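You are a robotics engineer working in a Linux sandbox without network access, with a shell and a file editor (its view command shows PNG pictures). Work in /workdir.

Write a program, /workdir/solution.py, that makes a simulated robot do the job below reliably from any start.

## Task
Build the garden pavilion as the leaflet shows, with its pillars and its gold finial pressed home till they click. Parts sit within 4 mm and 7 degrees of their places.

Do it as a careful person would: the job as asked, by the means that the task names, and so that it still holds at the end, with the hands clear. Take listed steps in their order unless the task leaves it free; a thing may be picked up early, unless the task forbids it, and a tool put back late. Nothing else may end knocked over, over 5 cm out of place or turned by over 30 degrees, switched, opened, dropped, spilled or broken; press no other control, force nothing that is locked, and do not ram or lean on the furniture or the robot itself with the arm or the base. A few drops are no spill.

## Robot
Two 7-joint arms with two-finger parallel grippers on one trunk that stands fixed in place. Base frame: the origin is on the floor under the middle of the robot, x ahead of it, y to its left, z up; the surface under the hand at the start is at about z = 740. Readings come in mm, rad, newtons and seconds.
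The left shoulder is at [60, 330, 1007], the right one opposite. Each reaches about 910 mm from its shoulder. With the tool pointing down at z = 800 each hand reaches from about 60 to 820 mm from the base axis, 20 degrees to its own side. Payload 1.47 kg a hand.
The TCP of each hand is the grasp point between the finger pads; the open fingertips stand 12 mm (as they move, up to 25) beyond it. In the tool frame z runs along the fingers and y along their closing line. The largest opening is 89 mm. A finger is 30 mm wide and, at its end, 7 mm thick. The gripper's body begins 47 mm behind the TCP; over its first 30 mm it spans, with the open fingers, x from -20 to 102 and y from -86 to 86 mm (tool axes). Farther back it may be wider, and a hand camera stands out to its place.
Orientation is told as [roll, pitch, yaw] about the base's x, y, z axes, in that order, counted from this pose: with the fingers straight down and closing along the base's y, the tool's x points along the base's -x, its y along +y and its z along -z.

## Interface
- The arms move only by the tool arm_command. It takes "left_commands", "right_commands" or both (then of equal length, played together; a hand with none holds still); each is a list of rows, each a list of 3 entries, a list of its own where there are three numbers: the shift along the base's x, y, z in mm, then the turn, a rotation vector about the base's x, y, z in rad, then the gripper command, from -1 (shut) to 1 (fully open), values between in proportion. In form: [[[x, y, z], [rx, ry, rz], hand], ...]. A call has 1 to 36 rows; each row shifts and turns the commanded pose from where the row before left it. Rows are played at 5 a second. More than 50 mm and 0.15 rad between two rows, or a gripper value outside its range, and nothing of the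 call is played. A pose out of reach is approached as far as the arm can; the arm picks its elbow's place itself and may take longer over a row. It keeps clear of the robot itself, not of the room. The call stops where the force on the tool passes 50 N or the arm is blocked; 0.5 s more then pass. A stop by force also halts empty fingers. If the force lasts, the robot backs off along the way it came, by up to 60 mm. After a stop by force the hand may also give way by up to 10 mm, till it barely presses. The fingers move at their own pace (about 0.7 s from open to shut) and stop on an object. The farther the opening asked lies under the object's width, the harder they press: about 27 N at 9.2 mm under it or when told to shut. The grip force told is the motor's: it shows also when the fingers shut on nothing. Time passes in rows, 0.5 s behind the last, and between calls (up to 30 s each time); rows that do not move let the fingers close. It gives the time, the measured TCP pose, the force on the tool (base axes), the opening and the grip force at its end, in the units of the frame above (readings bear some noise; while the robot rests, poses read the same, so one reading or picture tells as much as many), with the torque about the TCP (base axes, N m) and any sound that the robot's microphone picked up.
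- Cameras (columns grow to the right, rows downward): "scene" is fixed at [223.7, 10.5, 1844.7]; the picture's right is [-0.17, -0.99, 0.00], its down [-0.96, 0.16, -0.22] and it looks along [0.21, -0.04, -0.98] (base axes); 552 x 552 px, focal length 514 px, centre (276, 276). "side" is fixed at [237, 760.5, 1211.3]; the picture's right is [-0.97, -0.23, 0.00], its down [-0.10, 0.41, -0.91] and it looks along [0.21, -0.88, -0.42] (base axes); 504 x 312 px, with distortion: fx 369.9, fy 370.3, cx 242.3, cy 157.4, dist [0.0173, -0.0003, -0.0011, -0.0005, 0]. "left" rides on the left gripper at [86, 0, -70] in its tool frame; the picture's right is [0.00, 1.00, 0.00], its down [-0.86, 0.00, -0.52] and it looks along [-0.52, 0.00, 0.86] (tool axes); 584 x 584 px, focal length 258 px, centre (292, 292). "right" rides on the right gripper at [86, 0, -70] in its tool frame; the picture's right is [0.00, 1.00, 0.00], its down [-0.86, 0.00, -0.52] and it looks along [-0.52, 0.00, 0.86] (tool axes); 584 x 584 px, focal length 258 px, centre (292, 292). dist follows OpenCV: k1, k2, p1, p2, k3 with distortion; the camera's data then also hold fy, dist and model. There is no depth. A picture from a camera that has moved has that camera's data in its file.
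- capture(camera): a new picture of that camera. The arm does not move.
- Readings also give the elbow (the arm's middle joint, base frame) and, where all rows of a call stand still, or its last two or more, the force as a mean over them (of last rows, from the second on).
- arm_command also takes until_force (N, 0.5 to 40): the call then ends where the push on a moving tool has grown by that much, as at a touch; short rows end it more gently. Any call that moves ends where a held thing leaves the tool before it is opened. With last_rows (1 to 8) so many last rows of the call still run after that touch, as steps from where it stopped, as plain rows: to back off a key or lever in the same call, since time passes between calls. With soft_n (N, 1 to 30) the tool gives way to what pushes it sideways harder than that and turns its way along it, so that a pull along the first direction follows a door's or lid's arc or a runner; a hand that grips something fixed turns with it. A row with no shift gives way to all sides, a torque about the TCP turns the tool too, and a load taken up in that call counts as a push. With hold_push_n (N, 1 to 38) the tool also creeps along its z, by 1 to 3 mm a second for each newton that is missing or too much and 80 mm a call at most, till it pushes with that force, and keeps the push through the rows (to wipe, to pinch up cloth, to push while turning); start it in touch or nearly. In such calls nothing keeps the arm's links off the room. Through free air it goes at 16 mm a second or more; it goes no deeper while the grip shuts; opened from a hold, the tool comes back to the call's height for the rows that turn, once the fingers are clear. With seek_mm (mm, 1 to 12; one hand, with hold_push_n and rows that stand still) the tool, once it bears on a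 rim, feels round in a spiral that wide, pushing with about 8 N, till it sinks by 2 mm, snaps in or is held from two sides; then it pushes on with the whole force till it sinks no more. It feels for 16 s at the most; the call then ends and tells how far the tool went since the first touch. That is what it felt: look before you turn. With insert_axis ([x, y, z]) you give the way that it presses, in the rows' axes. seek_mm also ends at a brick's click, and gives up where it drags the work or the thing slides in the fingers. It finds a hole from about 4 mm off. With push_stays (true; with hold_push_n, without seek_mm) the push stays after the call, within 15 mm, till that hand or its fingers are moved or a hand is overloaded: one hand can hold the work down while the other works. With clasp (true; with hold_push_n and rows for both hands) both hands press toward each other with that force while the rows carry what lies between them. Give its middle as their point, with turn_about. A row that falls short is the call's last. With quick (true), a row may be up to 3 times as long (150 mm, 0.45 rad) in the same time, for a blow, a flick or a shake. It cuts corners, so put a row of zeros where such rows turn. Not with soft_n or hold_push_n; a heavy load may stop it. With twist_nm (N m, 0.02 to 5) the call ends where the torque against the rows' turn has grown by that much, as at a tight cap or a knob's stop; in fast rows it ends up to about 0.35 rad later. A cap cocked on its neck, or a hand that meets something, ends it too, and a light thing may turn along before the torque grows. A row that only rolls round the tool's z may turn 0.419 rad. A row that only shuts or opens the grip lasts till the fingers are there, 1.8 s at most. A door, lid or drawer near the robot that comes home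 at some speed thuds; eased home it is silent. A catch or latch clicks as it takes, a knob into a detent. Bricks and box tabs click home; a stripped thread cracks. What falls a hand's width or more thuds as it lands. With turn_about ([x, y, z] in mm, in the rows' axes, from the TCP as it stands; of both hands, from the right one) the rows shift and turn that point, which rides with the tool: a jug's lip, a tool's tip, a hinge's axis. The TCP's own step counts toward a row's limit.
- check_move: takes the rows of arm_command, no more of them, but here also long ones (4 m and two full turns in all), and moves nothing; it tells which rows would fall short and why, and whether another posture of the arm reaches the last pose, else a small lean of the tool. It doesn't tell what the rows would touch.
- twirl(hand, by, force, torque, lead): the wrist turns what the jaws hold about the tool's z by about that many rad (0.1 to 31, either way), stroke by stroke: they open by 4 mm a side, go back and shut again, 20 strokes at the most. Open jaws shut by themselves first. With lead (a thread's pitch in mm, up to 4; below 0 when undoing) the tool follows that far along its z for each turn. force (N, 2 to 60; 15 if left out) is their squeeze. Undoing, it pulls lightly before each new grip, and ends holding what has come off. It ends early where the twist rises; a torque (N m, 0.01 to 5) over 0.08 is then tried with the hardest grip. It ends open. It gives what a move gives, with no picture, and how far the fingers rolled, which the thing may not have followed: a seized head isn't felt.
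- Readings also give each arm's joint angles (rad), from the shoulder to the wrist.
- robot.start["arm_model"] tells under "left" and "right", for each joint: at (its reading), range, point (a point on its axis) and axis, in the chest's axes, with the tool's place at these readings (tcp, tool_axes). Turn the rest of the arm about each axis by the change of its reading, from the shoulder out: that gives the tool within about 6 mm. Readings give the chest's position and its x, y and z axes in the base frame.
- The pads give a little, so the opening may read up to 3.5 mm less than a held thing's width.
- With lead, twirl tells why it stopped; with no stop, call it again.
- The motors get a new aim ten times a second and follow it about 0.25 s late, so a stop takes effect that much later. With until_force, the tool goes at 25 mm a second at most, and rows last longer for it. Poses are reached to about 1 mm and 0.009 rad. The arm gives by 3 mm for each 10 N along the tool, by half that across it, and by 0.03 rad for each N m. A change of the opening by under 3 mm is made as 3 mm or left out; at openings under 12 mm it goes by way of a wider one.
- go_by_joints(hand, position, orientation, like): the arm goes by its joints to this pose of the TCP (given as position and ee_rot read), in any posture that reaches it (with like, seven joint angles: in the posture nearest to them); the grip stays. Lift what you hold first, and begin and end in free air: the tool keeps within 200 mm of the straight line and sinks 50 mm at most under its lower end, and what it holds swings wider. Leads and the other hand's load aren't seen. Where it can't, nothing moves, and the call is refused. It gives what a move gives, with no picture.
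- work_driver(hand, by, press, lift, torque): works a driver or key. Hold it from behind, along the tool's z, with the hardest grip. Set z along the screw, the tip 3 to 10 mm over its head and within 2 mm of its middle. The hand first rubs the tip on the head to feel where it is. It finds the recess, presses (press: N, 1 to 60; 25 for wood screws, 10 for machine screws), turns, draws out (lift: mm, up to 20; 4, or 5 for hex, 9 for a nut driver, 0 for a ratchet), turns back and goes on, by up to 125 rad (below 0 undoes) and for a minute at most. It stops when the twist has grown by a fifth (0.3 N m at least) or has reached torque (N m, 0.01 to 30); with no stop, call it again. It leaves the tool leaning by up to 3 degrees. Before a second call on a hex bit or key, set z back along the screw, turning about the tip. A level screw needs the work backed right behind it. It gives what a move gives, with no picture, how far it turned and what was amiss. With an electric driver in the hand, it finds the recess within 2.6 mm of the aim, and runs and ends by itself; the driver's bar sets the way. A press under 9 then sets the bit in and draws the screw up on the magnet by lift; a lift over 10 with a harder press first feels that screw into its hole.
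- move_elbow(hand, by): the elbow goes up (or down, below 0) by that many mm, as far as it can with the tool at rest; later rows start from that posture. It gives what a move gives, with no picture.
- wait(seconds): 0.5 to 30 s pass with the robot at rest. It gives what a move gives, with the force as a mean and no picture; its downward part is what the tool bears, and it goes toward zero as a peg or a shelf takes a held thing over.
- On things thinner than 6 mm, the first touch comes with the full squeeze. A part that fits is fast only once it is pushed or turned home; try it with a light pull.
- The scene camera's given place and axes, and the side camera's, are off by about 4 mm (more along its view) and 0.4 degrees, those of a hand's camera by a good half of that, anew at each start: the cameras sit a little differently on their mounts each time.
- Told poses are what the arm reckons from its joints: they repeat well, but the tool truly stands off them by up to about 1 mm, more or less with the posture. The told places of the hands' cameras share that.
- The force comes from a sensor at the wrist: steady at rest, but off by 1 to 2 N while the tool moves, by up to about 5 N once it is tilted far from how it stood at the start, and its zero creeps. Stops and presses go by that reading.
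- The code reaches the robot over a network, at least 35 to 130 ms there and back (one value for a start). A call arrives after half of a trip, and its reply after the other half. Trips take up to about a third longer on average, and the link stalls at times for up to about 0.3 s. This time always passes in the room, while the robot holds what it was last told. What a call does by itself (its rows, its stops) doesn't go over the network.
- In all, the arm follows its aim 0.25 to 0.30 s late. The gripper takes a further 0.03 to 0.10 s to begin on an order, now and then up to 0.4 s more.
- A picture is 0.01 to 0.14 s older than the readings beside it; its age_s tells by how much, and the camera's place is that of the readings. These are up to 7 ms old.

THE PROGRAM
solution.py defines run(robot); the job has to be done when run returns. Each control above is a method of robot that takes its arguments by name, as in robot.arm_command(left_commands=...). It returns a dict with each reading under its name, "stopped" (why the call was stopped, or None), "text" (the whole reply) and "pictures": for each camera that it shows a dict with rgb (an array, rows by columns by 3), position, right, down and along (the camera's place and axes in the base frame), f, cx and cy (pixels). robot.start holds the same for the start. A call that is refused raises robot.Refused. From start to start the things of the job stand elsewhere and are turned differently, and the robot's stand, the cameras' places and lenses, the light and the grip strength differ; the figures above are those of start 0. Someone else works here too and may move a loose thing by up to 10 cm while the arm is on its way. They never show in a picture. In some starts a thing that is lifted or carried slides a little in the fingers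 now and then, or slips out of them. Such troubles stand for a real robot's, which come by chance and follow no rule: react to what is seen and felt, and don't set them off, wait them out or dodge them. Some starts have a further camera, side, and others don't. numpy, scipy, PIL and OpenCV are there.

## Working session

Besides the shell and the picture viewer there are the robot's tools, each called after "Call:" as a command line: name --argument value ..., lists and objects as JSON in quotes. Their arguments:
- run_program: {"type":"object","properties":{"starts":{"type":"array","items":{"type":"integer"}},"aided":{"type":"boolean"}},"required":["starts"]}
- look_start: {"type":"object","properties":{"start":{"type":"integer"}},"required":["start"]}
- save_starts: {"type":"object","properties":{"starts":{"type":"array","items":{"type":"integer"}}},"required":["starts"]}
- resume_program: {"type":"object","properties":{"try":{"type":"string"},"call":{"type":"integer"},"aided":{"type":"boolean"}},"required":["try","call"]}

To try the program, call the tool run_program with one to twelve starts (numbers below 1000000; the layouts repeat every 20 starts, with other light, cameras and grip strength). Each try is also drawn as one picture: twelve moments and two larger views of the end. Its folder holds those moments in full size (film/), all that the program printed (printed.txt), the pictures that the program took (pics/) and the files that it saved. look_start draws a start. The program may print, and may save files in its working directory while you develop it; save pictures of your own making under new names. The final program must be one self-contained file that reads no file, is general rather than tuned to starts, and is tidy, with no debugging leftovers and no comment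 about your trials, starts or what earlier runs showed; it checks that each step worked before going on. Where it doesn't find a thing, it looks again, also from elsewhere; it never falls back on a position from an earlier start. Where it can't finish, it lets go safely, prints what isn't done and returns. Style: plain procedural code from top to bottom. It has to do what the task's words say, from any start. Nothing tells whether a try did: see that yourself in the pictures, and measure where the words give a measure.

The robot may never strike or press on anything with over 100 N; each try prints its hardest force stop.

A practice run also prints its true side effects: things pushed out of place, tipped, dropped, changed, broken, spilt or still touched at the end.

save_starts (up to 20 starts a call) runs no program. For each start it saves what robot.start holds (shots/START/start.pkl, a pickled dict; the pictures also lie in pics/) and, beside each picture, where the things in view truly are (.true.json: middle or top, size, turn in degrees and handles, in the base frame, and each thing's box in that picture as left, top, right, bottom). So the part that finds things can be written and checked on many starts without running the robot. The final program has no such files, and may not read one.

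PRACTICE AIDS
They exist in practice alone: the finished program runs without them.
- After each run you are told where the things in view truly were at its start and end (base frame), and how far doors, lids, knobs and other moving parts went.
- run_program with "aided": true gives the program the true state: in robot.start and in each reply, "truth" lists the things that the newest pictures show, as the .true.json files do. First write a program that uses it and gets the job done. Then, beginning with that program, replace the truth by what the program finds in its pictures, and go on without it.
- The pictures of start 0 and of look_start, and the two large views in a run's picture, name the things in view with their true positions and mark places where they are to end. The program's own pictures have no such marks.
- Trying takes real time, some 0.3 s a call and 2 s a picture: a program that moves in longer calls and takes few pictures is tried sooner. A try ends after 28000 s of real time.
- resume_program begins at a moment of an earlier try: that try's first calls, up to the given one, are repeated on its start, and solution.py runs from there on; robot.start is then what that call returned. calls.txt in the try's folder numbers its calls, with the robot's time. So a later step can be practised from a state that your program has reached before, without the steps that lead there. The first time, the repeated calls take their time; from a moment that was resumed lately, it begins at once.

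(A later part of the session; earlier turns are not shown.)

```bash
cd /workdir && cat src/30_vision.py src/40_motion.py
```

```text
# ---------------------------------------------------------------- pictures


def project(view, points):
    """Pixels of points in the base frame; those behind the camera land far outside the picture."""
    local = apply(inv(view.camera), points)
    return local[..., :2] / np.maximum(local[..., 2:], 1e-3) * view.f + view.centre


def sample(image, pixels, method=cv2.INTER_LINEAR):
    pixels = np.clip(pixels, -9, 9999).astype(np.float32)
    return cv2.remap(image, pixels[..., 0], pixels[..., 1], method)


def colour_map(view, colour):
    """For each pixel, from 0 to 1, how well it has the colour; "even" stands for any colour without edges."""
    if colour not in view.maps:
        rgb = (cv2.GaussianBlur(view.rgb.astype(np.float32), (0, 0), 0.6) + 4) / (view.hand.grey + 4)
        rg, gb, tone = np.log(rgb[..., 0] / rgb[..., 1]), np.log(rgb[..., 1] / rgb[..., 2]), np.log(rgb.sum(2))
        view.maps = {name: value.astype(np.float32) for name, value in dict(
            grey=ramp(np.hypot(rg, gb), 0.2, 0.12) * ramp(rgb[..., 1], 0.25, 0.4),
            gold=ramp(gb - 1.7 * rg, 0.06, 0.2) * ramp(rg, 0, 0.08),
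            red=ramp(rg - gb, 0.03, 0.25) * ramp(rg, 0.15, 0.3),
            green=ramp(rg, -0.08, -0.2) * ramp(gb + 0.5 * rg, 0, 0.06),
            teal=ramp(rg, -0.05, -0.15) * ramp(gb + 0.5 * rg, 0.1, 0.03) * ramp(gb, -0.15, -0.05),
            blue=ramp(gb, -0.1, -0.25),
            even=ramp(ndimage.gaussian_gradient_magnitude(tone, 1), 0.2, 0)).items()}
    return view.maps[colour]


def in_sight(view, points, own):
    """Which points show in the picture, clear of the hand and of all parts but the own ones."""
    pixels = project(view, points)
    seen = (pixels.min(1) > 6) & (pixels[:, 0] < view.rgb.shape[1] - 7) & (pixels[:, 1] < view.rgb.shape[0] - 7)
    holds_it = any(part is view.load for part in own)
    screens = [(fingers(view.opening) + PALM, view.tool, 0.4 if holds_it else 1.5)]
    eye = view.camera[:3, 3]
    rays = (points - eye) / norm(points - eye, axis=1)[:, None]
    for part in job.parts:
        pose = view.tool @ view.load_pose if part is view.load else part.pose
        middle = apply(pose, part.kind.middle) - eye
        in_line = middle @ middle - (rays @ middle).max() ** 2 < (part.kind.radius + 6) ** 2
        if in_line and not any(part is other for other in own):
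            screens.append((part.kind.solids, pose, 6 if "roof" in part.name else 1))
    for shapes, pose, margin in screens:
        back = inv(pose)
        seen[seen] = ~hidden_by(shapes, apply(back, points[seen]), apply(back, eye), margin)
    return seen


def visible_edges(view, group):
    """Points on the visible edges of a group of (part, pose), their pixels and their normals there."""
    eye = view.camera[:3, 3]
    points, tangents = [], []
    for part, pose in group:
        for shape in part.kind.edges:
            p, t = outline(shape, apply(inv(pose), eye))
            points.append(apply(pose, p))
            tangents.append(t @ pose[:3, :3].T)
    points, tangents = np.vstack(points), np.vstack(tangents)
    seen = in_sight(view, points, [part for part, _ in group])
    for part, pose in group:
        seen[seen] = ~hidden_by(part.kind.solids, apply(inv(pose), points[seen]), apply(inv(pose), eye), -0.05)
    points, tangents = points[seen], tangents[seen]
    pixels = project(view, points)
    along = project(view, points + 1e-3 * tangents) - pixels
    return points, pixels, along[:, ::-1] * (1, -1) / (norm(along, axis=1)[:, None] + 1e-12)


def edge_profiles(view, pixels, normals, span):
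    """Across each edge, in half pixels: the offsets, the slope of the light and its contrast."""
    offsets = np.arange(-span - 1, span + 1.1, 0.5)
    line = pixels[:, None] + offsets[:, None] * normals[:, None]
    along = (normals[:, ::-1] * (1, -1))[:, None]
    light = sum(sample(view.light, line + k * along, cv2.INTER_CUBIC) for k in (-1, 0, 1)) / 3
    tone = np.maximum(light, 0.002) ** 0.45
    return offsets[1:-1], norm(light[:, 2:] - light[:, :-2], axis=2), norm(tone[:, 2:] - tone[:, :-2], axis=2)


def nearest_edges(view, pixels, normals, span):
    """How far along each normal the picture shows an edge, and how plain that is (0 to 1)."""
    offsets, slope, contrast = edge_profiles(view, pixels, normals, span)
    before, here, after, offsets = slope[:, :-2], slope[:, 1:-1], slope[:, 2:], offsets[1:-1]
    peaks = ((here > before) & (here >= after)) * contrast[:, 1:-1]
    best = np.arange(len(pixels)), (np.sqrt(peaks) * np.exp(-(offsets / span) ** 2)).argmax(1)
    between = (after - before)[best] / np.maximum((2 * here - before - after)[best], 1e-9)
    return offsets[best[1]] + 0.25 * np.clip(between, -1, 1), ramp(peaks[best], 0.012, 0.05)


def edge_motion(view, points, pixels, normals, about):
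    """How far each edge moves along its normal with a shift and turn of the points in the frame about."""
    arms = points - about[:3, 3]
    moves = [np.broadcast_to(axis, points.shape) for axis in about[:3, :3].T]
    moves += [np.cross(axis, arms) for axis in about[:3, :3].T]
    return np.array([((project(view, points + 1e-4 * m) - pixels) * normals).sum(1) * 1e4 for m in moves]).T


def robust_step(motion, offsets, weights, so_far, doubt, tolerance):
    """The change of the unknowns that puts most edges where they are seen, held back by the doubt."""
    step = np.zeros(len(doubt))
    for _ in range(6):
        w = weights / (1 + ((offsets - motion @ step) / tolerance) ** 2) ** 2
        step = np.linalg.solve(motion.T @ (motion * w[:, None]) + np.diag(doubt ** -2.0),
                               motion.T @ (w * offsets) - so_far / doubt ** 2)
    return step


def search_step(motion, contrast, so_far, doubt):
    """The change, within the doubt, that brings the most contrast under the edges."""
    contrast = ndimage.gaussian_filter1d(np.sqrt(np.minimum(contrast, 0.2)), 1.2, axis=1)
    contrast[:, [0, -1]] = contrast.mean(1)[:, None]
    rows, width = np.arange(len(contrast)), contrast.shape[1]
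    steps = np.vstack([0 * doubt, job.random.normal(size=(1200, 6)) * doubt - so_far])
    for spread in (0.4, 0.2, 0.1, 0.05, 0):
        columns = np.clip(np.rint(2 * steps @ motion.T) + width // 2, 0, width - 1).astype(int)
        score = contrast[rows, columns].mean(1) - 0.002 * (((steps + so_far) / doubt) ** 2).sum(1)
        best = steps[np.argsort(-score)[:15]]
        steps = np.vstack([best, np.repeat(best, 25, 0) + job.random.normal(size=(375, 6)) * doubt * spread])
    return steps[0]


def fit(group, views, doubt, axes=np.eye(4)):
    """Moves a group of (part, pose) as one onto the edges in the views.

    doubt tells how far the pose may be off along and about the axes. Returns the first part's
    new pose and the share of the edges that were found where they belong (nan if none is in sight).
    """
    doubt = np.array(doubt, float)
    part, pose = group[0]
    about = shifted(axes, apply(pose, part.kind.middle) - axes[:3, 3])
    near = min(norm(view.camera[:3, 3] - about[:3, 3]) / view.f for view in views)
    wide = int(np.clip(2.5 * (doubt[:3].max() + doubt[3:].max() * part.kind.radius) / near, 3, 24))
    change, share = np.zeros(6), 0.0
    for span in [wide, wide // 2 + 2] * (wide > 3) + [2.5, 2, 2, 2]:
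        moved = about @ frame(change[:3], change[3:]) @ inv(about)
        motion, found = [], []
        for view in views:
            points, pixels, normals = visible_edges(view, [(p, moved @ T) for p, T in group])
            if len(points) > 5:
                motion.append(edge_motion(view, points, pixels, normals, moved @ about))
                found.append(edge_profiles(view, pixels, normals, span)[2] if span > 3
                             else np.column_stack(nearest_edges(view, pixels, normals, span)))
        if not found:
            return pose, np.nan
        motion, found = np.vstack(motion), np.vstack(found)
        if span > 3:
            some = job.random.permutation(len(found))[:500]
            change += search_step(motion[some], found[some], change, doubt)
        else:
            offsets, plain = found.T
            step = robust_step(motion, offsets, plain * min(4, 400 / len(plain)), change, doubt, span / 3)
            share = np.mean((np.abs(offsets - motion @ step) < 0.75) * plain)
            change += step
    result = about @ frame(change[:3], change[3:]) @ inv(about) @ pose
    dev_fit(group, views, doubt, axes, result, share, change)  #DEV
    return result, share


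def seen_at(part, pose, view, weight=(1, 1)):
    """The share of a part's edges that the view shows at this pose, weighted for upright and level ones."""
    _, pixels, normals = visible_edges(view, [(part, pose)])
    if len(pixels) < 12:
        return np.nan
    offsets, plain = nearest_edges(view, pixels, normals, 2)
    return np.average((np.abs(offsets) < 0.9) * plain, weights=normals ** 2 @ weight)


def colour_share(part, pose, views):
    """The share of the part's painted surface that shows its colour."""
    points = apply(pose, part.kind.inside)
    values = [sample(colour_map(view, part.kind.colour), project(view, points)[None])[0][in_sight(view, points, [part])]
              for view in views]
    values = np.concatenate(values)
    return values.mean() if len(values) > 5 else 0.0


VOXEL = 2.0


def clear_of_hand(view):
    """A mask of the pixels that the hand leaves free."""
    if view.free is None:
        rows, columns = view.rgb.shape[:2]
        pixels = np.stack(np.meshgrid(np.arange(1.5, columns, 4), np.arange(1.5, rows, 4)), -1)
        rays = np.c_[(pixels.reshape(-1, 2) - view.centre) / view.f, np.ones(pixels.size // 2)]
        covered = hidden_by(fingers(view.opening) + PALM, apply(MOUNT, 400 * rays), MOUNT[:3, 3], 2)
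        view.free = cv2.resize(1 - covered.reshape(pixels.shape[:2]).astype(np.float32), (columns, rows))
    return view.free


def carve(colour, views, corner, size):
    """A grid (z, y, x) that tells how far the views agree that the colour fills each voxel."""
    layers = [np.dstack([colour_map(view, colour) * clear_of_hand(view), clear_of_hand(view)]) for view in views]
    grid = np.zeros(size[::-1], np.float32)
    for k in range(size[2]):
        total = 0
        for view, layer in zip(views, layers):
            back = inv(view.camera)
            lens = np.array([[view.f, 0, view.centre[0]], [0, view.f, view.centre[1]], [0, 0, 1]])
            plane = lens @ np.c_[back[:3, :2] * VOXEL, apply(back, corner + k * VOXEL * UP)]
            total = total + cv2.warpPerspective(layer, plane, tuple(size[:2]),
                                                flags=cv2.INTER_LINEAR | cv2.WARP_INVERSE_MAP)
        grid[k] = (total[..., 0] / np.maximum(total[..., 1], 2)) ** 2
    return grid


def standing_points(leave_out=None):
    """Points on all known parts but one."""
    points = [apply(part.pose, part.kind.points) for part in job.parts if part is not leave_out]
    return np.vstack(points + [[0, 0, job.bench]])


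def cells(points):
    """Where points lie in a height map."""
    return tuple(np.clip(np.rint(points[:, :2] / 8).astype(int) + 150, 0, 299).T)


def height_map(points, floor):
    tops = np.full((300, 300), float(floor))
    np.maximum.at(tops, cells(points), points[:, 2])
    return tops


def best_pose(kind, rest, grid, corner, seeds, ground):
    """The pose near the seeds that fills the grid best, and its score. With no ground to rest on, it may lie askew."""
    lying = frame(turn=(rest, 0, 0)) @ frame(-kind.middle)
    eyes = np.array([(a, b, 3) for a, b in CORNERS]) @ lying[:3, :3] * 1e4
    always_on_it = np.all([hidden_by(kind.solids, kind.around, eye, 0) | hidden_by(kind.solids, kind.around, -eye, 0)
                           for eye in eyes], axis=0)
    inside, around = apply(lying, kind.inside), apply(lying, kind.around[~always_on_it][:120])
    depth = -apply(lying, kind.points)[:, 2].min()
    spread = np.array([kind.radius / 4, kind.radius / 8, 8, 0.3, 0.3, 0.15]) * (ground is None or (1, 1, 0, 0, 0, 1))

    def filled(points):
        index = ((turns @ points.T + (places - corner)[..., None]) / VOXEL + 0.5).astype(int)
        return grid.take(np.ravel_multi_index(tuple(index.swapaxes(0, 1)[::-1]), grid.shape, mode="clip")).mean(1)

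    def scored():
        if ground is not None:
            places[:, 2] = ground[cells(places)] + depth
        return filled(inside) - filled(around)

    turns = Rotation.from_euler("xyz", np.c_[job.random.normal(size=(1200, 2)) * spread[3:5],
                                             job.random.uniform(-PI, PI, 1200)]).as_matrix()
    places = corner + VOXEL * job.random.choice(seeds, 1200) - (turns * job.random.choice(inside, (1200, 1))).sum(2)
    scores = scored()
    for k, kept in enumerate((40, 30, 20, 12, 8, 6, 4, 3, 2, 1)):
        parents = np.repeat(np.argsort(-scores)[:kept], 16)
        noise = job.random.normal(size=(16 * kept, 6)) * job.random.integers(2, size=(16 * kept, 6)) * spread * 0.75 ** k
        noise[::16] = 0
        places = places[parents] + (turns[parents] * noise[:, None, :3]).sum(2)
        turns = turns[parents] @ Rotation.from_rotvec(noise[:, 3:]).as_matrix()
        scores = scored()
        best = 16 * np.arange(kept) + scores.reshape(kept, 16).argmax(1)
        places, turns, scores = places[best], turns[best], scores[best]
    return frame(places[0], Rotation.from_matrix(turns[0]).as_rotvec()) @ lying, scores[0]


def new_part(name, pose):
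    return Record(name=name, kind=KIT[name], pose=pose, built=False, strayed=False, share=1.0, bumps=[])


def middle_of(part):
    return apply(part.pose, part.kind.middle)


def guesses(names, views, centre, radius, aloft):
    """Yields, for each unexplained patch of their one colour round the centre, the (part, score) that may be there.

    They stand upright on what is known or, with aloft, lie in any way up to so many mm above the bench.
    """
    def erase(part, margin):
        local = apply(inv(part.pose), corner + VOXEL * full)
        near = np.flatnonzero(norm(local - part.kind.middle, axis=1) < part.kind.radius + margin)
        grid[tuple(full[near[gap_to(part.kind.solids, local[near]) < margin]].T[::-1])] = 0

    colour = KIT[names[0]].colour
    corner = np.array([centre[0] - radius, centre[1] - radius, job.bench - 6])
    ground = height_map(standing_points(), job.bench + 4)
    grid = carve(colour, views, corner, [int(2 * radius / VOXEL)] * 2 + [int(max(aloft, 112) / VOXEL)])
    full, erased = np.argwhere(grid > 0.5)[:, ::-1], 0
    labels = ndimage.label(ndimage.binary_dilation(grid.max(0) > 0.5, iterations=2))[0][full[:, 1], full[:, 0]]
    for label in np.unique(labels):
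        seeds = full[labels == label]
        known, tries = len(job.parts), 0
        while tries < 2 + len(job.parts) - known:
            for part in job.parts[erased:]:
                erase(part, 12 if "roof" in part.name else 7 if part.kind.colour == colour else 3)
            erased, tries = len(job.parts), tries + 1
            seeds = seeds[grid[tuple(seeds.T[::-1])] > 0]
            if len(seeds) < 50:
                break
            tried = [(name, *best_pose(KIT[name], rest, grid, corner, seeds, floor)) for name in names
                     for rest, floor in (product(KIT[name].rests, (ground, None, None)) if aloft else [(0, ground)])]
            best = max(score for _, _, score in tried)
            if best < 0.28:
                break
            yield [(new_part(name, pose), score) for name, pose, score in tried if score > 0.7 * best]


def overlaps(part):
    """Whether a part would be sunk in the bench or in a known part."""
    points = apply(part.pose, part.kind.inside)
    sunk = [gap_to(other.kind.solids, apply(inv(other.pose), points)) < 1 for other in job.parts]
    return np.mean(sunk + [points[:, 2] < job.bench - 1], axis=1).max() > 0.25


def find(names, views, centre, strayed):
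    """Adds to the known parts all others of these kinds that the views show. Strayed ones may lie any way."""
    tilt, aloft = (0.06, standing_points()[:, 2].max() - job.bench + 45) if strayed else (0.015, 0)
    for colour in ("teal", "grey", "blue", "green", "red", "gold"):
        alike = [name for name in names if KIT[name].colour == colour]
        for rivals in guesses(alike, views, centre, 280, aloft) if alike else ():
            checked = []
            for part, score in rivals:
                if not overlaps(part):
                    part.pose, part.share = fit([(part, part.pose)], views, (1.5, 1.5, 3, tilt, tilt, 0.04))
                    part.strayed = strayed
                    witnesses = sum(len(visible_edges(view, [(part, part.pose)])[0]) > 30 for view in views)
                    if part.share > 0.6 and witnesses > 1 and not overlaps(part):
                        checked.append((part.share + score / 2, part))
            if checked:
                job.parts.append(max(checked, key=lambda entry: entry[0])[1])
                note("found", job.parts[-1].name, job.parts[-1].share, job.parts[-1].pose[:3, 3], round(lean(job.parts[-1].pose) / DEG), "NOTE" * strayed)  #DEV


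# ---------------------------------------------------------------- moving and looking

SHORTEST, LONGEST = 210, 640  # how near to its shoulder and how far from it a wrist travels
HEADROOM = 25  # kept between whatever travels and whatever stands
SLANTED = 28 * DEG  # a tool that leans more than this is not moved by the joints, since its wrist might flip over


def new_hand(name, side):
    shoulder = np.add(job.robot.start["chest position"], job.robot.start["arm_model"][name]["point"][0])
    return Record(name=name, side=side, shoulder=shoulder, bias=np.zeros(3), lens=np.eye(4), grip=WIDEST,
                  grey=np.array([156.0, 150.0, 132.0]), load=None, load_pose=None, parked=False)


def listen(reply):
    job.clicked |= any(sound in str(reply.get("heard")) for sound in ("snap", "click"))
    return reply


def keep(reply):
    """Takes over the readings of a reply."""
    for hand in job.hands:
        hand.told, angles, hand.force, hand.moment, hand.joints, hand.opening = (
            np.array(reply[f"{hand.name}_{key}"], float)
            for key in ("position", "ee_rot", "contact_force", "moment", "joint angles", "opening"))
        hand.pose = frame(hand.told + hand.bias, Rotation.from_euler("xyz", angles).as_rotvec()) @ DOWN
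    return listen(reply)


def narrowest(width):
    """The least that the opening reads while the pads hold this width."""
    return max(width - 4.5, 1.5)


def check_load(hand):
    """Notices if the load is gone, or has slipped so far that the fingers only hold its thin end."""
    part = hand.load
    if part and hand.opening < narrowest(hand.width):
        if hand.opening > narrowest(0):
            overlap = fingertip(hand.width) - apply(hand.load_pose, part.kind.points)[:, 2].min()
            hand.load_pose = hand.gripped_pose = raised(hand.load_pose, 0.7 * overlap)
            hand.width = float(hand.opening)
            raise Trouble(f"the {part.name} slipped in the fingers")
        part.pose, hand.load = hand.pose @ hand.load_pose, None
        lose(part)
        raise Trouble(f"the {part.name} slipped out of the fingers")


def play(hand, poses, start=None, **options):
    """Takes the tool through the poses, one a row, and lets it settle. Returns the last reply."""
    grip = float(np.clip(2 * hand.grip / WIDEST - 1, -1, 1))
    poses = [hand.pose if start is None else start, *poses, poses[-1]]
    rows = [[(b[:3, 3] - a[:3, 3]).tolist(), turn_between(a, b).tolist(), grip] for a, b in zip(poses, poses[1:])]
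    for first in range(0, len(rows), 36):
        reply = keep(job.robot.arm_command(**{f"{hand.name}_commands": rows[first:first + 36]}, **options))
        dev_call(hand, reply, poses[min(first + 36, len(rows))], len(rows[first:first + 36]), options)  #DEV
        if reply["stopped"]:
            break
    hand.command = hand.pose if reply["stopped"] else placed(
        poses[-1] @ inv(poses[0]) @ hand.command, hand.command[:3, 3] + poses[-1][:3, 3] - poses[0][:3, 3])
    check_load(hand)
    return reply


def line(start, end, step):
    """Poses from the start (left out) to the end, at most step mm apart."""
    shift, turn = end[:3, 3] - start[:3, 3], turn_between(start, end)
    n = int(max(norm(shift) / step, norm(turn) / 0.14)) + 1
    return [placed(frame(turn=turn * k / n) @ start, start[:3, 3] + shift * k / n) for k in range(1, n + 1)]


def slide(hand, pose, step=10):
    return play(hand, line(hand.pose, pose, step))


def feel(hand, pose, step=4, force=4):
    """Goes toward the pose till something is touched. Tells whether it was."""
    return bool(play(hand, line(hand.pose, pose, step), until_force=force)["stopped"])


def set_grip(hand, opening):
    hand.grip = min(opening, WIDEST)
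    play(hand, [hand.pose])


def flange(poses):
    return poses[..., :3, 3] - 247 * poses[..., :3, 2]


def stretch(hand, poses):
    """How far the wrist is from the shoulder when the tool has these poses."""
    arm = flange(poses) - hand.shoulder
    along = (arm * poses[..., :3, 2]).sum(-1)
    return np.hypot(along, np.sqrt((arm ** 2).sum(-1) - along ** 2) - 76)


def slant(poses):
    return np.arccos(np.clip(-poses[..., 2, 2], -1, 1))


def outward(hand, poses):
    return heading((poses[..., :3, 3] - hand.shoulder).T).T


def swing(hand, poses):
    """How far the wrist is rolled from its middle, where the camera faces the shoulder."""
    return wrap(heading(poses[..., :3, 1].T).T + PI / 2 - outward(hand, poses))


def present_swing(hand):
    rolled = hand.side * hand.joints[6]
    return rolled + wrap(swing(hand, hand.pose) - rolled)


def within_reach(hand, pose):
    while stretch(hand, pose) > LONGEST:
        pose = shifted(pose, -2 * bearing(outward(hand, pose)))
    while norm((flange(pose) - hand.shoulder)[:2]) < SHORTEST:
        pose = shifted(pose, 2 * bearing(outward(hand, pose)))
    return pose


def safe_heights(hand, poses):
    """For each pose, the height at which the hand and its load clear the known parts."""
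    tops = ndimage.maximum_filter(height_map(standing_points(hand.load), job.bench + 15), 5) + HEADROOM
    body = skin(fingers(hand.grip) + fingers(hand.opening) + PALM + [CAMERA_BODY], 12)
    if hand.load:
        body = np.vstack([body, apply(hand.load_pose, hand.load.kind.points)])
    bodies = [apply(pose, body) for pose in poses]
    return np.array([pose[2, 3] + (tops[cells(points)] - points[:, 2]).max() for pose, points in zip(poses, bodies)])


def hop(hand, pose, roll):
    """A short way by the joints, with the elbow upright. Long ways by rows let it wander to the joints' stops."""
    if max(slant(hand.pose), slant(pose)) > SLANTED:
        return slide(hand, pose, 40)
    like = [-hand.side * outward(hand, pose), 0, 0, 2, 0, 1.3, hand.side * roll]
    angles = Rotation.from_matrix((pose @ DOWN)[:3, :3]).as_euler("xyz")
    before = hand.joints  #DEV
    try:
        reply = keep(job.robot.go_by_joints(hand=hand.name, position=(pose[:3, 3] - hand.bias).tolist(),
                                            orientation=angles.tolist(), like=np.array(like).tolist()))
    except job.robot.Refused:
        DEV.calls += 1; note("REFUSED", __import__("sys").exc_info()[1])  #DEV
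        return slide(hand, pose, 40)
    dev_call(hand, reply, pose, 0, dev_sag(hand, before))  #DEV
    hand.command = hand.pose
    check_load(hand)
    return reply


def cross(hand, goal):
    """Goes up, over all that is in the way, and down toward the goal as far as there is headroom."""
    def check(reply, pose):
        if reply["stopped"] or norm(hand.pose[:3, 3] - pose[:3, 3]) > 12 or norm(turn_between(hand.pose, pose)) > 0.08:
            raise Trouble(f"the {hand.name} hand did not arrive")

    start, goal = hand.pose, within_reach(hand, goal)
    rolls = present_swing(hand), swing(hand, goal)
    spin = rolls[1] + outward(hand, goal) - rolls[0] - outward(hand, start)
    tilt, shift = turn_between(start, yawed(-spin) @ goal), goal[:3, 3] - start[:3, 3]
    n = int(max(norm(shift[:2]) / 170, abs(spin) / 2, norm(tilt) / 0.6)) + 1
    path = [placed(yawed(u * spin) @ frame(turn=u * tilt) @ start, start[:3, 3] + u * shift)
            for u in np.linspace(0, 1, 12 * n + 1)]
    safe = safe_heights(hand, path)
    heights = np.maximum(np.linspace(start[2, 3], goal[2, 3], n + 1), ndimage.maximum_filter1d(safe, 25)[::12])
    corners = [within_reach(hand, raised(pose, z - pose[2, 3])) for pose, z in zip(path[::12], heights)]
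    end = within_reach(hand, raised(goal, max(0, safe[-1] - goal[2, 3])))
    if heights[0] > start[2, 3] + 3:
        check(slide(hand, corners[0], 20), corners[0])
    for corner, roll in zip(corners[1:], np.linspace(*rolls, n + 1)[1:]):
        check(hop(hand, corner, roll), corner)
    if heights[-1] > end[2, 3] + 3:
        check(slide(hand, end, 30), end)


def pointing(hand, spot, roll=0, tilt=0):
    """The tool at the spot, pointing down, with this swing of the wrist; a tilt lifts the camera."""
    return yawed(heading(spot - hand.shoulder) + roll + PI, spot) @ DOWN @ frame(turn=(0, tilt, 0))


def fly(hand, goal):
    """Crosses to the goal; a slanted tool makes all but short ways upright."""
    if norm(turn_between(hand.pose, goal)) > 0.3 or norm((goal - hand.pose)[:2, 3]) > 150:
        for pose in (hand.pose, goal):
            if slant(pose) > SLANTED:
                cross(hand, pointing(hand, pose[:3, 3], swing(hand, pose)))
    cross(hand, goal)


def park(hand):
    if not hand.parked:
        fly(hand, pointing(hand, np.array([330, 540 * hand.side, job.bench + 290])))
        hand.parked = True


def travel(hand, goal):
    for other in job.hands:
        if other is not hand:
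            park(other)
    hand.parked = False
    fly(hand, goal)


def look(hand):
    """A new view from the hand's camera. It also tells the hand's pose more finely than the readings."""
    picture = listen(job.robot.capture(camera=hand.name))["pictures"][hand.name]
    told = np.eye(4)
    told[:3] = np.column_stack([picture[key] for key in ("right", "down", "along", "position")])
    told[:3, :3] = Rotation.from_matrix(told[:3, :3]).as_matrix()
    DEV.track.append((DEV.calls, hand.name, hand.command, hand.pose, told @ inv(MOUNT), hand.told))  #DEV
    hand.pose = told @ inv(MOUNT)
    hand.bias = hand.pose[:3, 3] - hand.told
    rgb = np.asarray(picture["rgb"], np.uint8)
    view = Record(hand=hand, tool=hand.pose, camera=told @ hand.lens, f=picture["f"], rgb=rgb,
                  centre=np.array([picture["cx"], picture["cy"]]) - 0.5, light=(rgb.astype(np.float32) / 255) ** 2.2,
                  maps={}, free=None, opening=hand.opening, load=hand.load, load_pose=hand.load_pose)
    dev_view(view)  #DEV
    return view
```

```bash
cd /workdir && cat src/50_survey.py src/60_plan.py
```

```text
# ---------------------------------------------------------------- finding the terrace and the parts


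def look_round(hand, centre, height=270, radius=140, tilts=(0, 0, 0, 0), aside=0):
    """Views of a spot on the bench from all sides, one for each tilt, by turns to its left and right."""
    points = standing_points()
    height = max(height, points[norm((points - centre)[:, :2], axis=1) < 150, 2].max(initial=0) - job.bench + 130)
    centre = np.array([centre[0], centre[1], job.bench + height])
    rolls = np.linspace(1, -1, len(tilts)) * np.copysign(130 * DEG, present_swing(hand))
    views = []
    for roll, tilt in zip(rolls, tilts):
        pose = pointing(hand, centre, roll, tilt)
        eye = centre + (radius - height * np.tan(tilt)) * bearing(heading(pose[:3, 0])) + aside * pose[:3, 1]
        aside = -aside
        travel(hand, placed(pose, eye - pose[:3, :3] @ MOUNT[:3, 3]))
        views.append(look(hand))
    return views


def hand_for(spot):
    """The hand that gets to a spot most easily."""
    hands = [hand for hand in job.hands if spot[1] * hand.side > -120]
    return min(hands, key=lambda hand: max(stretch(hand, pointing(hand, spot)), 560) + hand.parked)


def building():
    """The terrace and what is built on it, as (part, pose)."""
    return [(part, part.pose) for part in job.parts if part.built]


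def move_building(pose):
    motion = pose @ inv(job.terrace.pose)
    for part, _ in building():
        part.pose = motion @ part.pose


def find_building(hand):
    """Looks over the bench till it sees the terrace, or the large roof once that hides it."""
    mark = next((part for part, _ in building() if part.name == "large roof"), job.terrace)
    for aside in (0, 200, -200):
        spot = mark.pose[:3, 3] + (0, aside, 0)
        views = look_round(hand, spot, 380, 150)
        known, job.parts = job.parts, [part for part in job.parts if not part.built]
        rough = [max(rivals, key=lambda rival: rival[1]) for rivals in
                 guesses([mark.name], views, spot, 320, 0 if mark is job.terrace else 200)]
        job.parts, tried = known, []
        for (guess, _), quarter in product(sorted(rough, key=lambda entry: -entry[1])[:4], range(4)):
            there = yawed(heading(guess.pose[:3, 0]) + quarter * PI / 2, [*guess.pose[:2, 3], mark.pose[2, 3]])
            group = [(part, there @ inv(mark.pose) @ pose) for part, pose in building()]
            share = np.mean([fit(group, [view], (4, 4, 2, 0.003, 0.003, 0.03))[1] for view in views[::2]])
            note("  terrace?", share, group[0][1][:3, 3], heading(group[0][1][:3, 0]) / DEG)  #DEV
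            if share > 0.55:
                tried.append((share, group[0][1]))
        if tried:
            return move_building(max(tried, key=lambda entry: entry[0])[1])
    raise Trouble(f"the {mark.name} is not to be seen")


def calibrate(hand):
    """Finds how the hand's camera truly sits on its mount and how it renders the terrace's grey."""
    terrace = job.terrace
    views = look_round(hand, terrace.pose[:3, 3], 240, 70, np.array([0, 25, 0, 0, 25, 0]) * DEG, 80)
    marks = np.array([(a * 60, b * 60, DECK) for a, b in CORNERS])
    seen = []
    for view in views:
        pose, share = fit([(terrace, terrace.pose)], [view], (4, 4, 3, 0.006, 0.006, 0.015))
        if share > 0.5:
            seen.append((view, project(view, apply(pose, marks))))
    if len(seen) < 5:
        raise Trouble(f"the {hand.name} camera does not show the terrace")

    def misfit(x):
        points = apply(terrace.pose @ yawed(x[9], x[6:9]), marks)
        errors = [project(Record(camera=view.camera @ frame(x[:3], x[3:6]), f=view.f, centre=view.centre), points)
                  - pixels for view, pixels in seen]
        return np.r_[np.ravel(errors), 0.1 * x[:3], 50 * x[3:6]]

    x = least_squares(misfit, np.zeros(10), x_scale="jac").x
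    note("calibrated", hand.name, x[:3], x[3:6] * 1000, x[6:9], misfit(x).std())  #DEV
    if misfit(x).std() > 0.6:
        raise Trouble(f"the {hand.name} camera's views of the terrace disagree")
    hand.lens = hand.lens @ frame(x[:3], x[3:6])
    terrace.pose = terrace.pose @ yawed(x[9], x[6:9])
    job.bench = terrace.pose[2, 3]
    floor = apply(terrace.pose, skin([box(35, 35, (DECK, DECK))], 8))
    hand.grey = np.median(np.vstack([sample(view.rgb, project(view, floor)[None])[0] for view in views]), axis=0)


def loose(name):
    return [part for part in job.parts if part.name == name and not part.built]


def wanted(name):
    """How many places for this kind of part are still empty."""
    return sum(place.name == name and not place.part for place in job.places)


def forget(part):
    job.parts = [other for other in job.parts if other is not part]


def lose(part):
    """Forgets a part, and notes where to look for it first."""
    forget(part)
    job.last_seen[part.name] = middle_of(part)


def survey(hand, spot, strayed=False):
    """Looks round a spot, checks the loose parts known there and finds the missing ones."""
    views = look_round(hand, spot)
    for part in job.parts:
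        if not part.built and norm((middle_of(part) - spot)[:2]) < 200:
            part.pose, part.share = fit([(part, part.pose)], views, (1.5, 1.5, 1, 0.01, 0.01, 0.02))
            if not part.share > 0.55:
                note("gone", part.name, part.share)  #DEV
                lose(part)
    find([name for name in KIT if len(loose(name)) < wanted(name)], views, spot, strayed)
    for name in KIT:
        for part in sorted(loose(name), key=lambda part: -part.share)[wanted(name):]:
            forget(part)


def search(name):
    """Looks for missing parts of this kind, first where one was last seen and then all over the bench."""
    spots = [job.last_seen[name]] if name in job.last_seen else []
    spots += [job.terrace.pose[:3, 3] + (x, y, 0) for x in (0, -120) for y in (290, -290, 0, 540, -480)]
    for spot in spots:
        if sum(part.share > 0.72 or not part.strayed for part in loose(name)) < wanted(name):
            note("search", name, spot)  #DEV
            survey(hand_for(spot), spot, strayed=True)
    if not loose(name):
        raise Trouble(f"no {name} is to be seen")


def next_places():
    """The empty places of the leaflet's next step."""
    empty = [place for place in job.places if not place.part]
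    return [place for place in empty if place.name == empty[0].name]


def check_place(place, views):
    """Counts a place as filled if the views show its part in it."""
    goal = goal_of(place)
    part = new_part(place.name, goal)
    part.pose, share = fit([(part, goal)], views, (1, 1, 1, 0.004, 0.004, 0.015))
    off, turned = norm(middle_of(part) - apply(goal, part.kind.middle)), norm(turn_between(goal, part.pose))
    note("check", part.name, share, colour_share(part, part.pose, views), middle_of(part) - apply(goal, part.kind.middle), turned / DEG)  #DEV
    if share > 0.55 and share + colour_share(part, part.pose, views) > 1.1 and off < 3 + 2 * (place.name in SHOULDERS) and turned < 4 * DEG:
        part.built, place.part = True, part
        job.parts.append(part)


def inspect():
    """Follows the building if it has been moved, and checks which places are filled."""
    for again in (False, True):
        hand = hand_for(job.terrace.pose[:3, 3])
        if again:
            find_building(hand)
        views = look_round(hand, job.terrace.pose[:3, 3])
        pose, share = fit(building(), views, (4, 4, 1, 0.002, 0.002, 0.04))
        note("NOTE inspect", share, pose[:3, 3] - job.terrace.pose[:3, 3], turn_between(job.terrace.pose, pose) / DEG)  #DEV
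        if share > 0.55:
            break
    else:
        raise Trouble("the pavilion does not look as it should")
    move_building(pose)
    for place in job.places:
        if place.part and not place.clicked:
            share = fit([(place.part, place.part.pose)], views, (0.5, 0.5, 0.5, 0.004, 0.004, 0.004))[1]
            note("  inspected", place.name, share, colour_share(place.part, place.part.pose, views), "NOTE" * bool(share < 0.5))  #DEV
            if share < 0.4 and colour_share(place.part, place.part.pose, views) < 1.1 - 2 * share:
                lose(place.part)
                place.part = None
    for place in next_places():
        check_place(place, views)


def bare_spots(part, rest, views):
    """Poses from which a part settles in this rest on even wood near the terrace, and a cost for each.

    Its top is to point away from the terrace, where the hand has room to take it again.
    """
    corner = np.array([job.depth[0] - 100, middle_of(part)[1] - 300, job.bench + 3])
    size = [int((np.ptp(job.depth) + 200) / VOXEL), int(600 / VOXEL), 1]
    even = ndimage.minimum_filter(carve("even", views, corner, size)[0].T, 11, mode="constant")
    ground, poses, costs = height_map(standing_points(part), 0), [], []
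    spots = job.random.uniform((job.depth[0], corner[1] + 100, -PI), (job.depth[1], corner[1] + 500, PI), (2000, 3))
    for (x, y, yaw), slack in product(spots, (0, part.kind.slack)):
        pose = yawed(yaw, (x, y, 0)) @ frame(turn=(rest + slack, 0, 0)) @ frame(-part.kind.middle)
        poses.append(raised(pose, job.bench + TRAY - apply(pose, part.kind.points)[:, 2].min()))
        points, away = apply(pose, part.kind.inside), (pose - job.terrace.pose)[:2, 3]
        unevenness = 1 - even[tuple(((points - corner)[:, :2] / VOXEL).astype(int).T)].min()
        costs.append(30 * (unevenness + ground[cells(points)].any()) + norm(away) / 200
                     + 3 * bool(rest) * (1 - pose[1, 2] * np.sign(away[1])))
    best = np.argsort(costs)[:200]
    return np.array(poses)[best], np.array(costs)[best]


# ---------------------------------------------------------------- planning

PLAY = 10  # the fingers open this much wider than a part, where there is room


def leaflet():
    """The places of the parts, in the terrace's frame and in the leaflet's order, each with what bears it."""
    def place(name, x, y, z, yaw=0, on=()):
        return Record(name=name, pose=yawed(yaw, (x, y, z)), on=list(on), part=None, clicked=False, presses=0)

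    table = place("table", 0, 0, DECK)
    pillars = {(a, b): place("pillar", a * BAY, b * BAY, DECK) for a, b in CORNERS}
    railings = [place("railing", BAY, 0, DECK, PI / 2)] + [place("railing", 0, b * BAY, DECK) for b in SIDES]
    capitals = [place("capital", a * BAY, b * BAY, 109, on=[pillars[a, b]]) for a, b in CORNERS]
    blue = [place("blue beam", 0, b * BAY, 121, on=[pillars[a, b] for a in SIDES]) for b in SIDES]
    green = [place("green beam", a * BAY, 0, 132, PI / 2, [pillars[a, b] for b in SIDES]) for a in SIDES]
    large = place("large roof", 0, 0, 124, on=blue + green)
    storey = place("window storey", 0, 0, 174.4, on=[large])
    small = place("small roof", 0, 0, 195.4, on=[storey])
    finial = place("finial", 0, 0, 248.4, on=[small])
    return [table, *pillars.values(), *railings, *capitals, *blue, *green, large, storey, small, finial]


def goal_of(place):
    """Where a place truly is, given where the parts that bear it stand."""
    if not place.on:
        return job.terrace.pose @ place.pose
    mouth = KIT[place.name].gates[-1][0] * UP
    poses = [under.part.pose @ inv(under.pose) @ place.pose for under in place.on]
    goal = job.terrace.pose @ place.pose
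    if KIT[place.on[0].name].folds:
        goal = goal @ yawed(np.mean([turn_between(goal, pose)[2] for pose in poses]))
    return placed(goal, np.mean([apply(pose, mouth) for pose in poses], axis=0)) @ frame(-mouth)


def likenesses(kind):
    """The turns that leave a part looking the same."""
    turns = [yawed(a) for a in np.linspace(0, 2 * PI, kind.folds or 24, endpoint=False)]
    flip = frame(kind.middle, (PI, 0, 0)) @ frame(-kind.middle)
    return np.array(turns + [flip @ turn for turn in turns if kind.flips])


def holds(grips):
    """Yields the ways to use the grips: the tool's pose in the part's frame, the width between the fingers and a cost.

    A shy hold has the part nearer to the end of the pads, or to one of their corners.
    """
    for way in grips:
        for along, tilt in product({0, way.span, -way.span}, np.arange(-180, 180, 7.5) * DEG):
            pose = frame((along, 0, way.height), way.turn) @ DOWN @ frame(turn=(0, tilt, 0))
            for shy, corner in [(0, 0), *product((0.2, 0.4, 0.6, 0.7, 0.8, 0.9, 1), (0, 1, -1))]:
                pad = np.array([14 * corner * shy, 0, fingertip(way.width) - way.depth * (1 - shy)])
                yield pose @ frame(-pad), way.width, bool(along) + shy * (5 + abs(corner)) + 8 * max(shy - 0.4, 0)


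def strain(hand, poses, rise):
    """How awkward these poses of the tool are for an arm that also has to rise from them.

    The hand never leans far toward the back of the bench, where the leaflet stands, or toward a shoulder close by.
    """
    far, roll, tilt = stretch(hand, poses + frame(rise * UP) - np.eye(4)), np.abs(swing(hand, poses)), slant(poses)
    near = np.min([norm((flange(poses) - each.shoulder)[..., :2], axis=-1) for each in job.hands], axis=0)
    cost = 4 * ramp(far, 580, LONGEST) ** 2 + 3 * ramp(roll, 0, 140 * DEG) ** 4 + 0.1 * roll
    cost += tilt / (10 * DEG) * np.where(poses[..., 2, 0] < -0.1, 3, 1) + 10 * np.abs(poses[..., 2, 1])
    possible = (far < LONGEST) & (roll < 140 * DEG) & (tilt < np.where(near > 240, 63, 17) * DEG)
    return np.where(possible & (poses[..., 0, 2] > -0.3), cost, np.inf)


def grounding(poses, width, floor):
    """A cost for these poses of the tool: endless where the hand would touch the floor, else nothing."""
    def lowest(shapes):
        mids, halves = (np.array([shape[key] for shape in shapes]).T for key in ("mid", "half"))
        return poses[:, 2, 3] + (poses[:, 2, :3] @ mids - np.abs(poses[:, 2, :3]) @ halves).min(1)

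    return np.where((lowest(PALM + [CAMERA_BODY]) > job.bench + 14) & (lowest(fingers(width)) > floor + 1), 0, np.inf)


def crowding(pose, width, obstacles, plays):
    """A cost for how near the open hand comes to the obstacles, and the first of the plays at which it clears them."""
    local = apply(inv(pose), obstacles)
    local = local[(local[:, 2] < 40) & (np.abs(local[:, :2]).max(1) < 120)]
    for play in plays:
        gap = gap_to(fingers(min(width + play, WIDEST)) + PALM + [CAMERA_BODY], local).min(initial=99)
        if gap > 0.15 * play:
            return PLAY - play + 4 * ramp(gap, 10, 2) ** 2, play
    return np.inf, 0


def standing_pose(part):
    """The part's pose, with a lean taken out that is too slight to be true."""
    return levelled(part.pose, part.kind.grips[0].height * UP) if lean(part.pose) < 2 * DEG else part.pose


def plan(part, grips, goals, goal_costs):
    """The best way to take a part to one of the goals.

    Tells its cost, the hand, its hold, width and play, and the part's pose at the start and at the goal.
    """
    def rise(pose):
        points = apply(pose, kind.points)
        beside = obstacles[gap_to(kind.solids, apply(inv(pose), obstacles * (1, 1, 0) + points[:, 2].mean() * UP)) < 12]
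        return max(beside[:, 2].max(initial=0) - points[:, 2].min(), 10) + HEADROOM

    def cheapest(poses, costs, floor, plays, limit):
        costs, chosen = costs + grounding(poses @ hold, width, floor), {}
        while (k := costs.argmin()) not in chosen and costs[k] < limit:
            more, chosen[k] = crowding(poses[k] @ hold, width, obstacles, plays)
            costs[k] += more
        return k, costs[k], chosen.get(k)

    kind, obstacles, turns = part.kind, np.vstack([standing_points(part), *part.bumps]), likenesses(part.kind)
    starts, ends = standing_pose(part) @ turns, np.concatenate([goal @ turns for goal in goals])
    rises = rise(starts[0]), rise(ends[0])
    floors = [min(apply(pose, kind.points)[:, 2].min(), job.bench + TRAY + 2) for pose in (starts[0], ends[0])]
    ways = [way for way in holds(grips) if max((poses[:, 2] @ way[0][:, 2]).min() for poses in (starts, ends)) < -0.45]
    best = Record(cost=np.inf)
    for hand in sorted(job.hands, key=lambda hand: hand.parked) if ways else ():
        whim = 0.6 * hand.parked + job.random.uniform(0, max(job.setbacks - 2, 0), len(turns))
        taking = strain(hand, np.array([starts @ way[0] for way in ways]), rises[0]) + whim + [[way[2]] for way in ways]
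        for (hold, width, _), first in sorted(zip(ways, taking), key=lambda entry: entry[1].min()):
            if first.min() >= best.cost:
                break
            start, cost, play = cheapest(starts, first, floors[0], (PLAY, 6, 3), best.cost)
            if cost < best.cost:
                second = strain(hand, ends @ hold, rises[1]) + np.repeat(goal_costs, len(turns))
                end, more, _ = cheapest(ends, second, floors[1], (PLAY,), best.cost - cost)
                if cost + more < best.cost:
                    turn = turns[end % len(turns)]
                    best = Record(cost=cost + more, hand=hand, hold=turn @ hold, width=width, play=play,
                                  start=starts[start] @ inv(turn), goal=goals[end // len(turns)])
    return best
```

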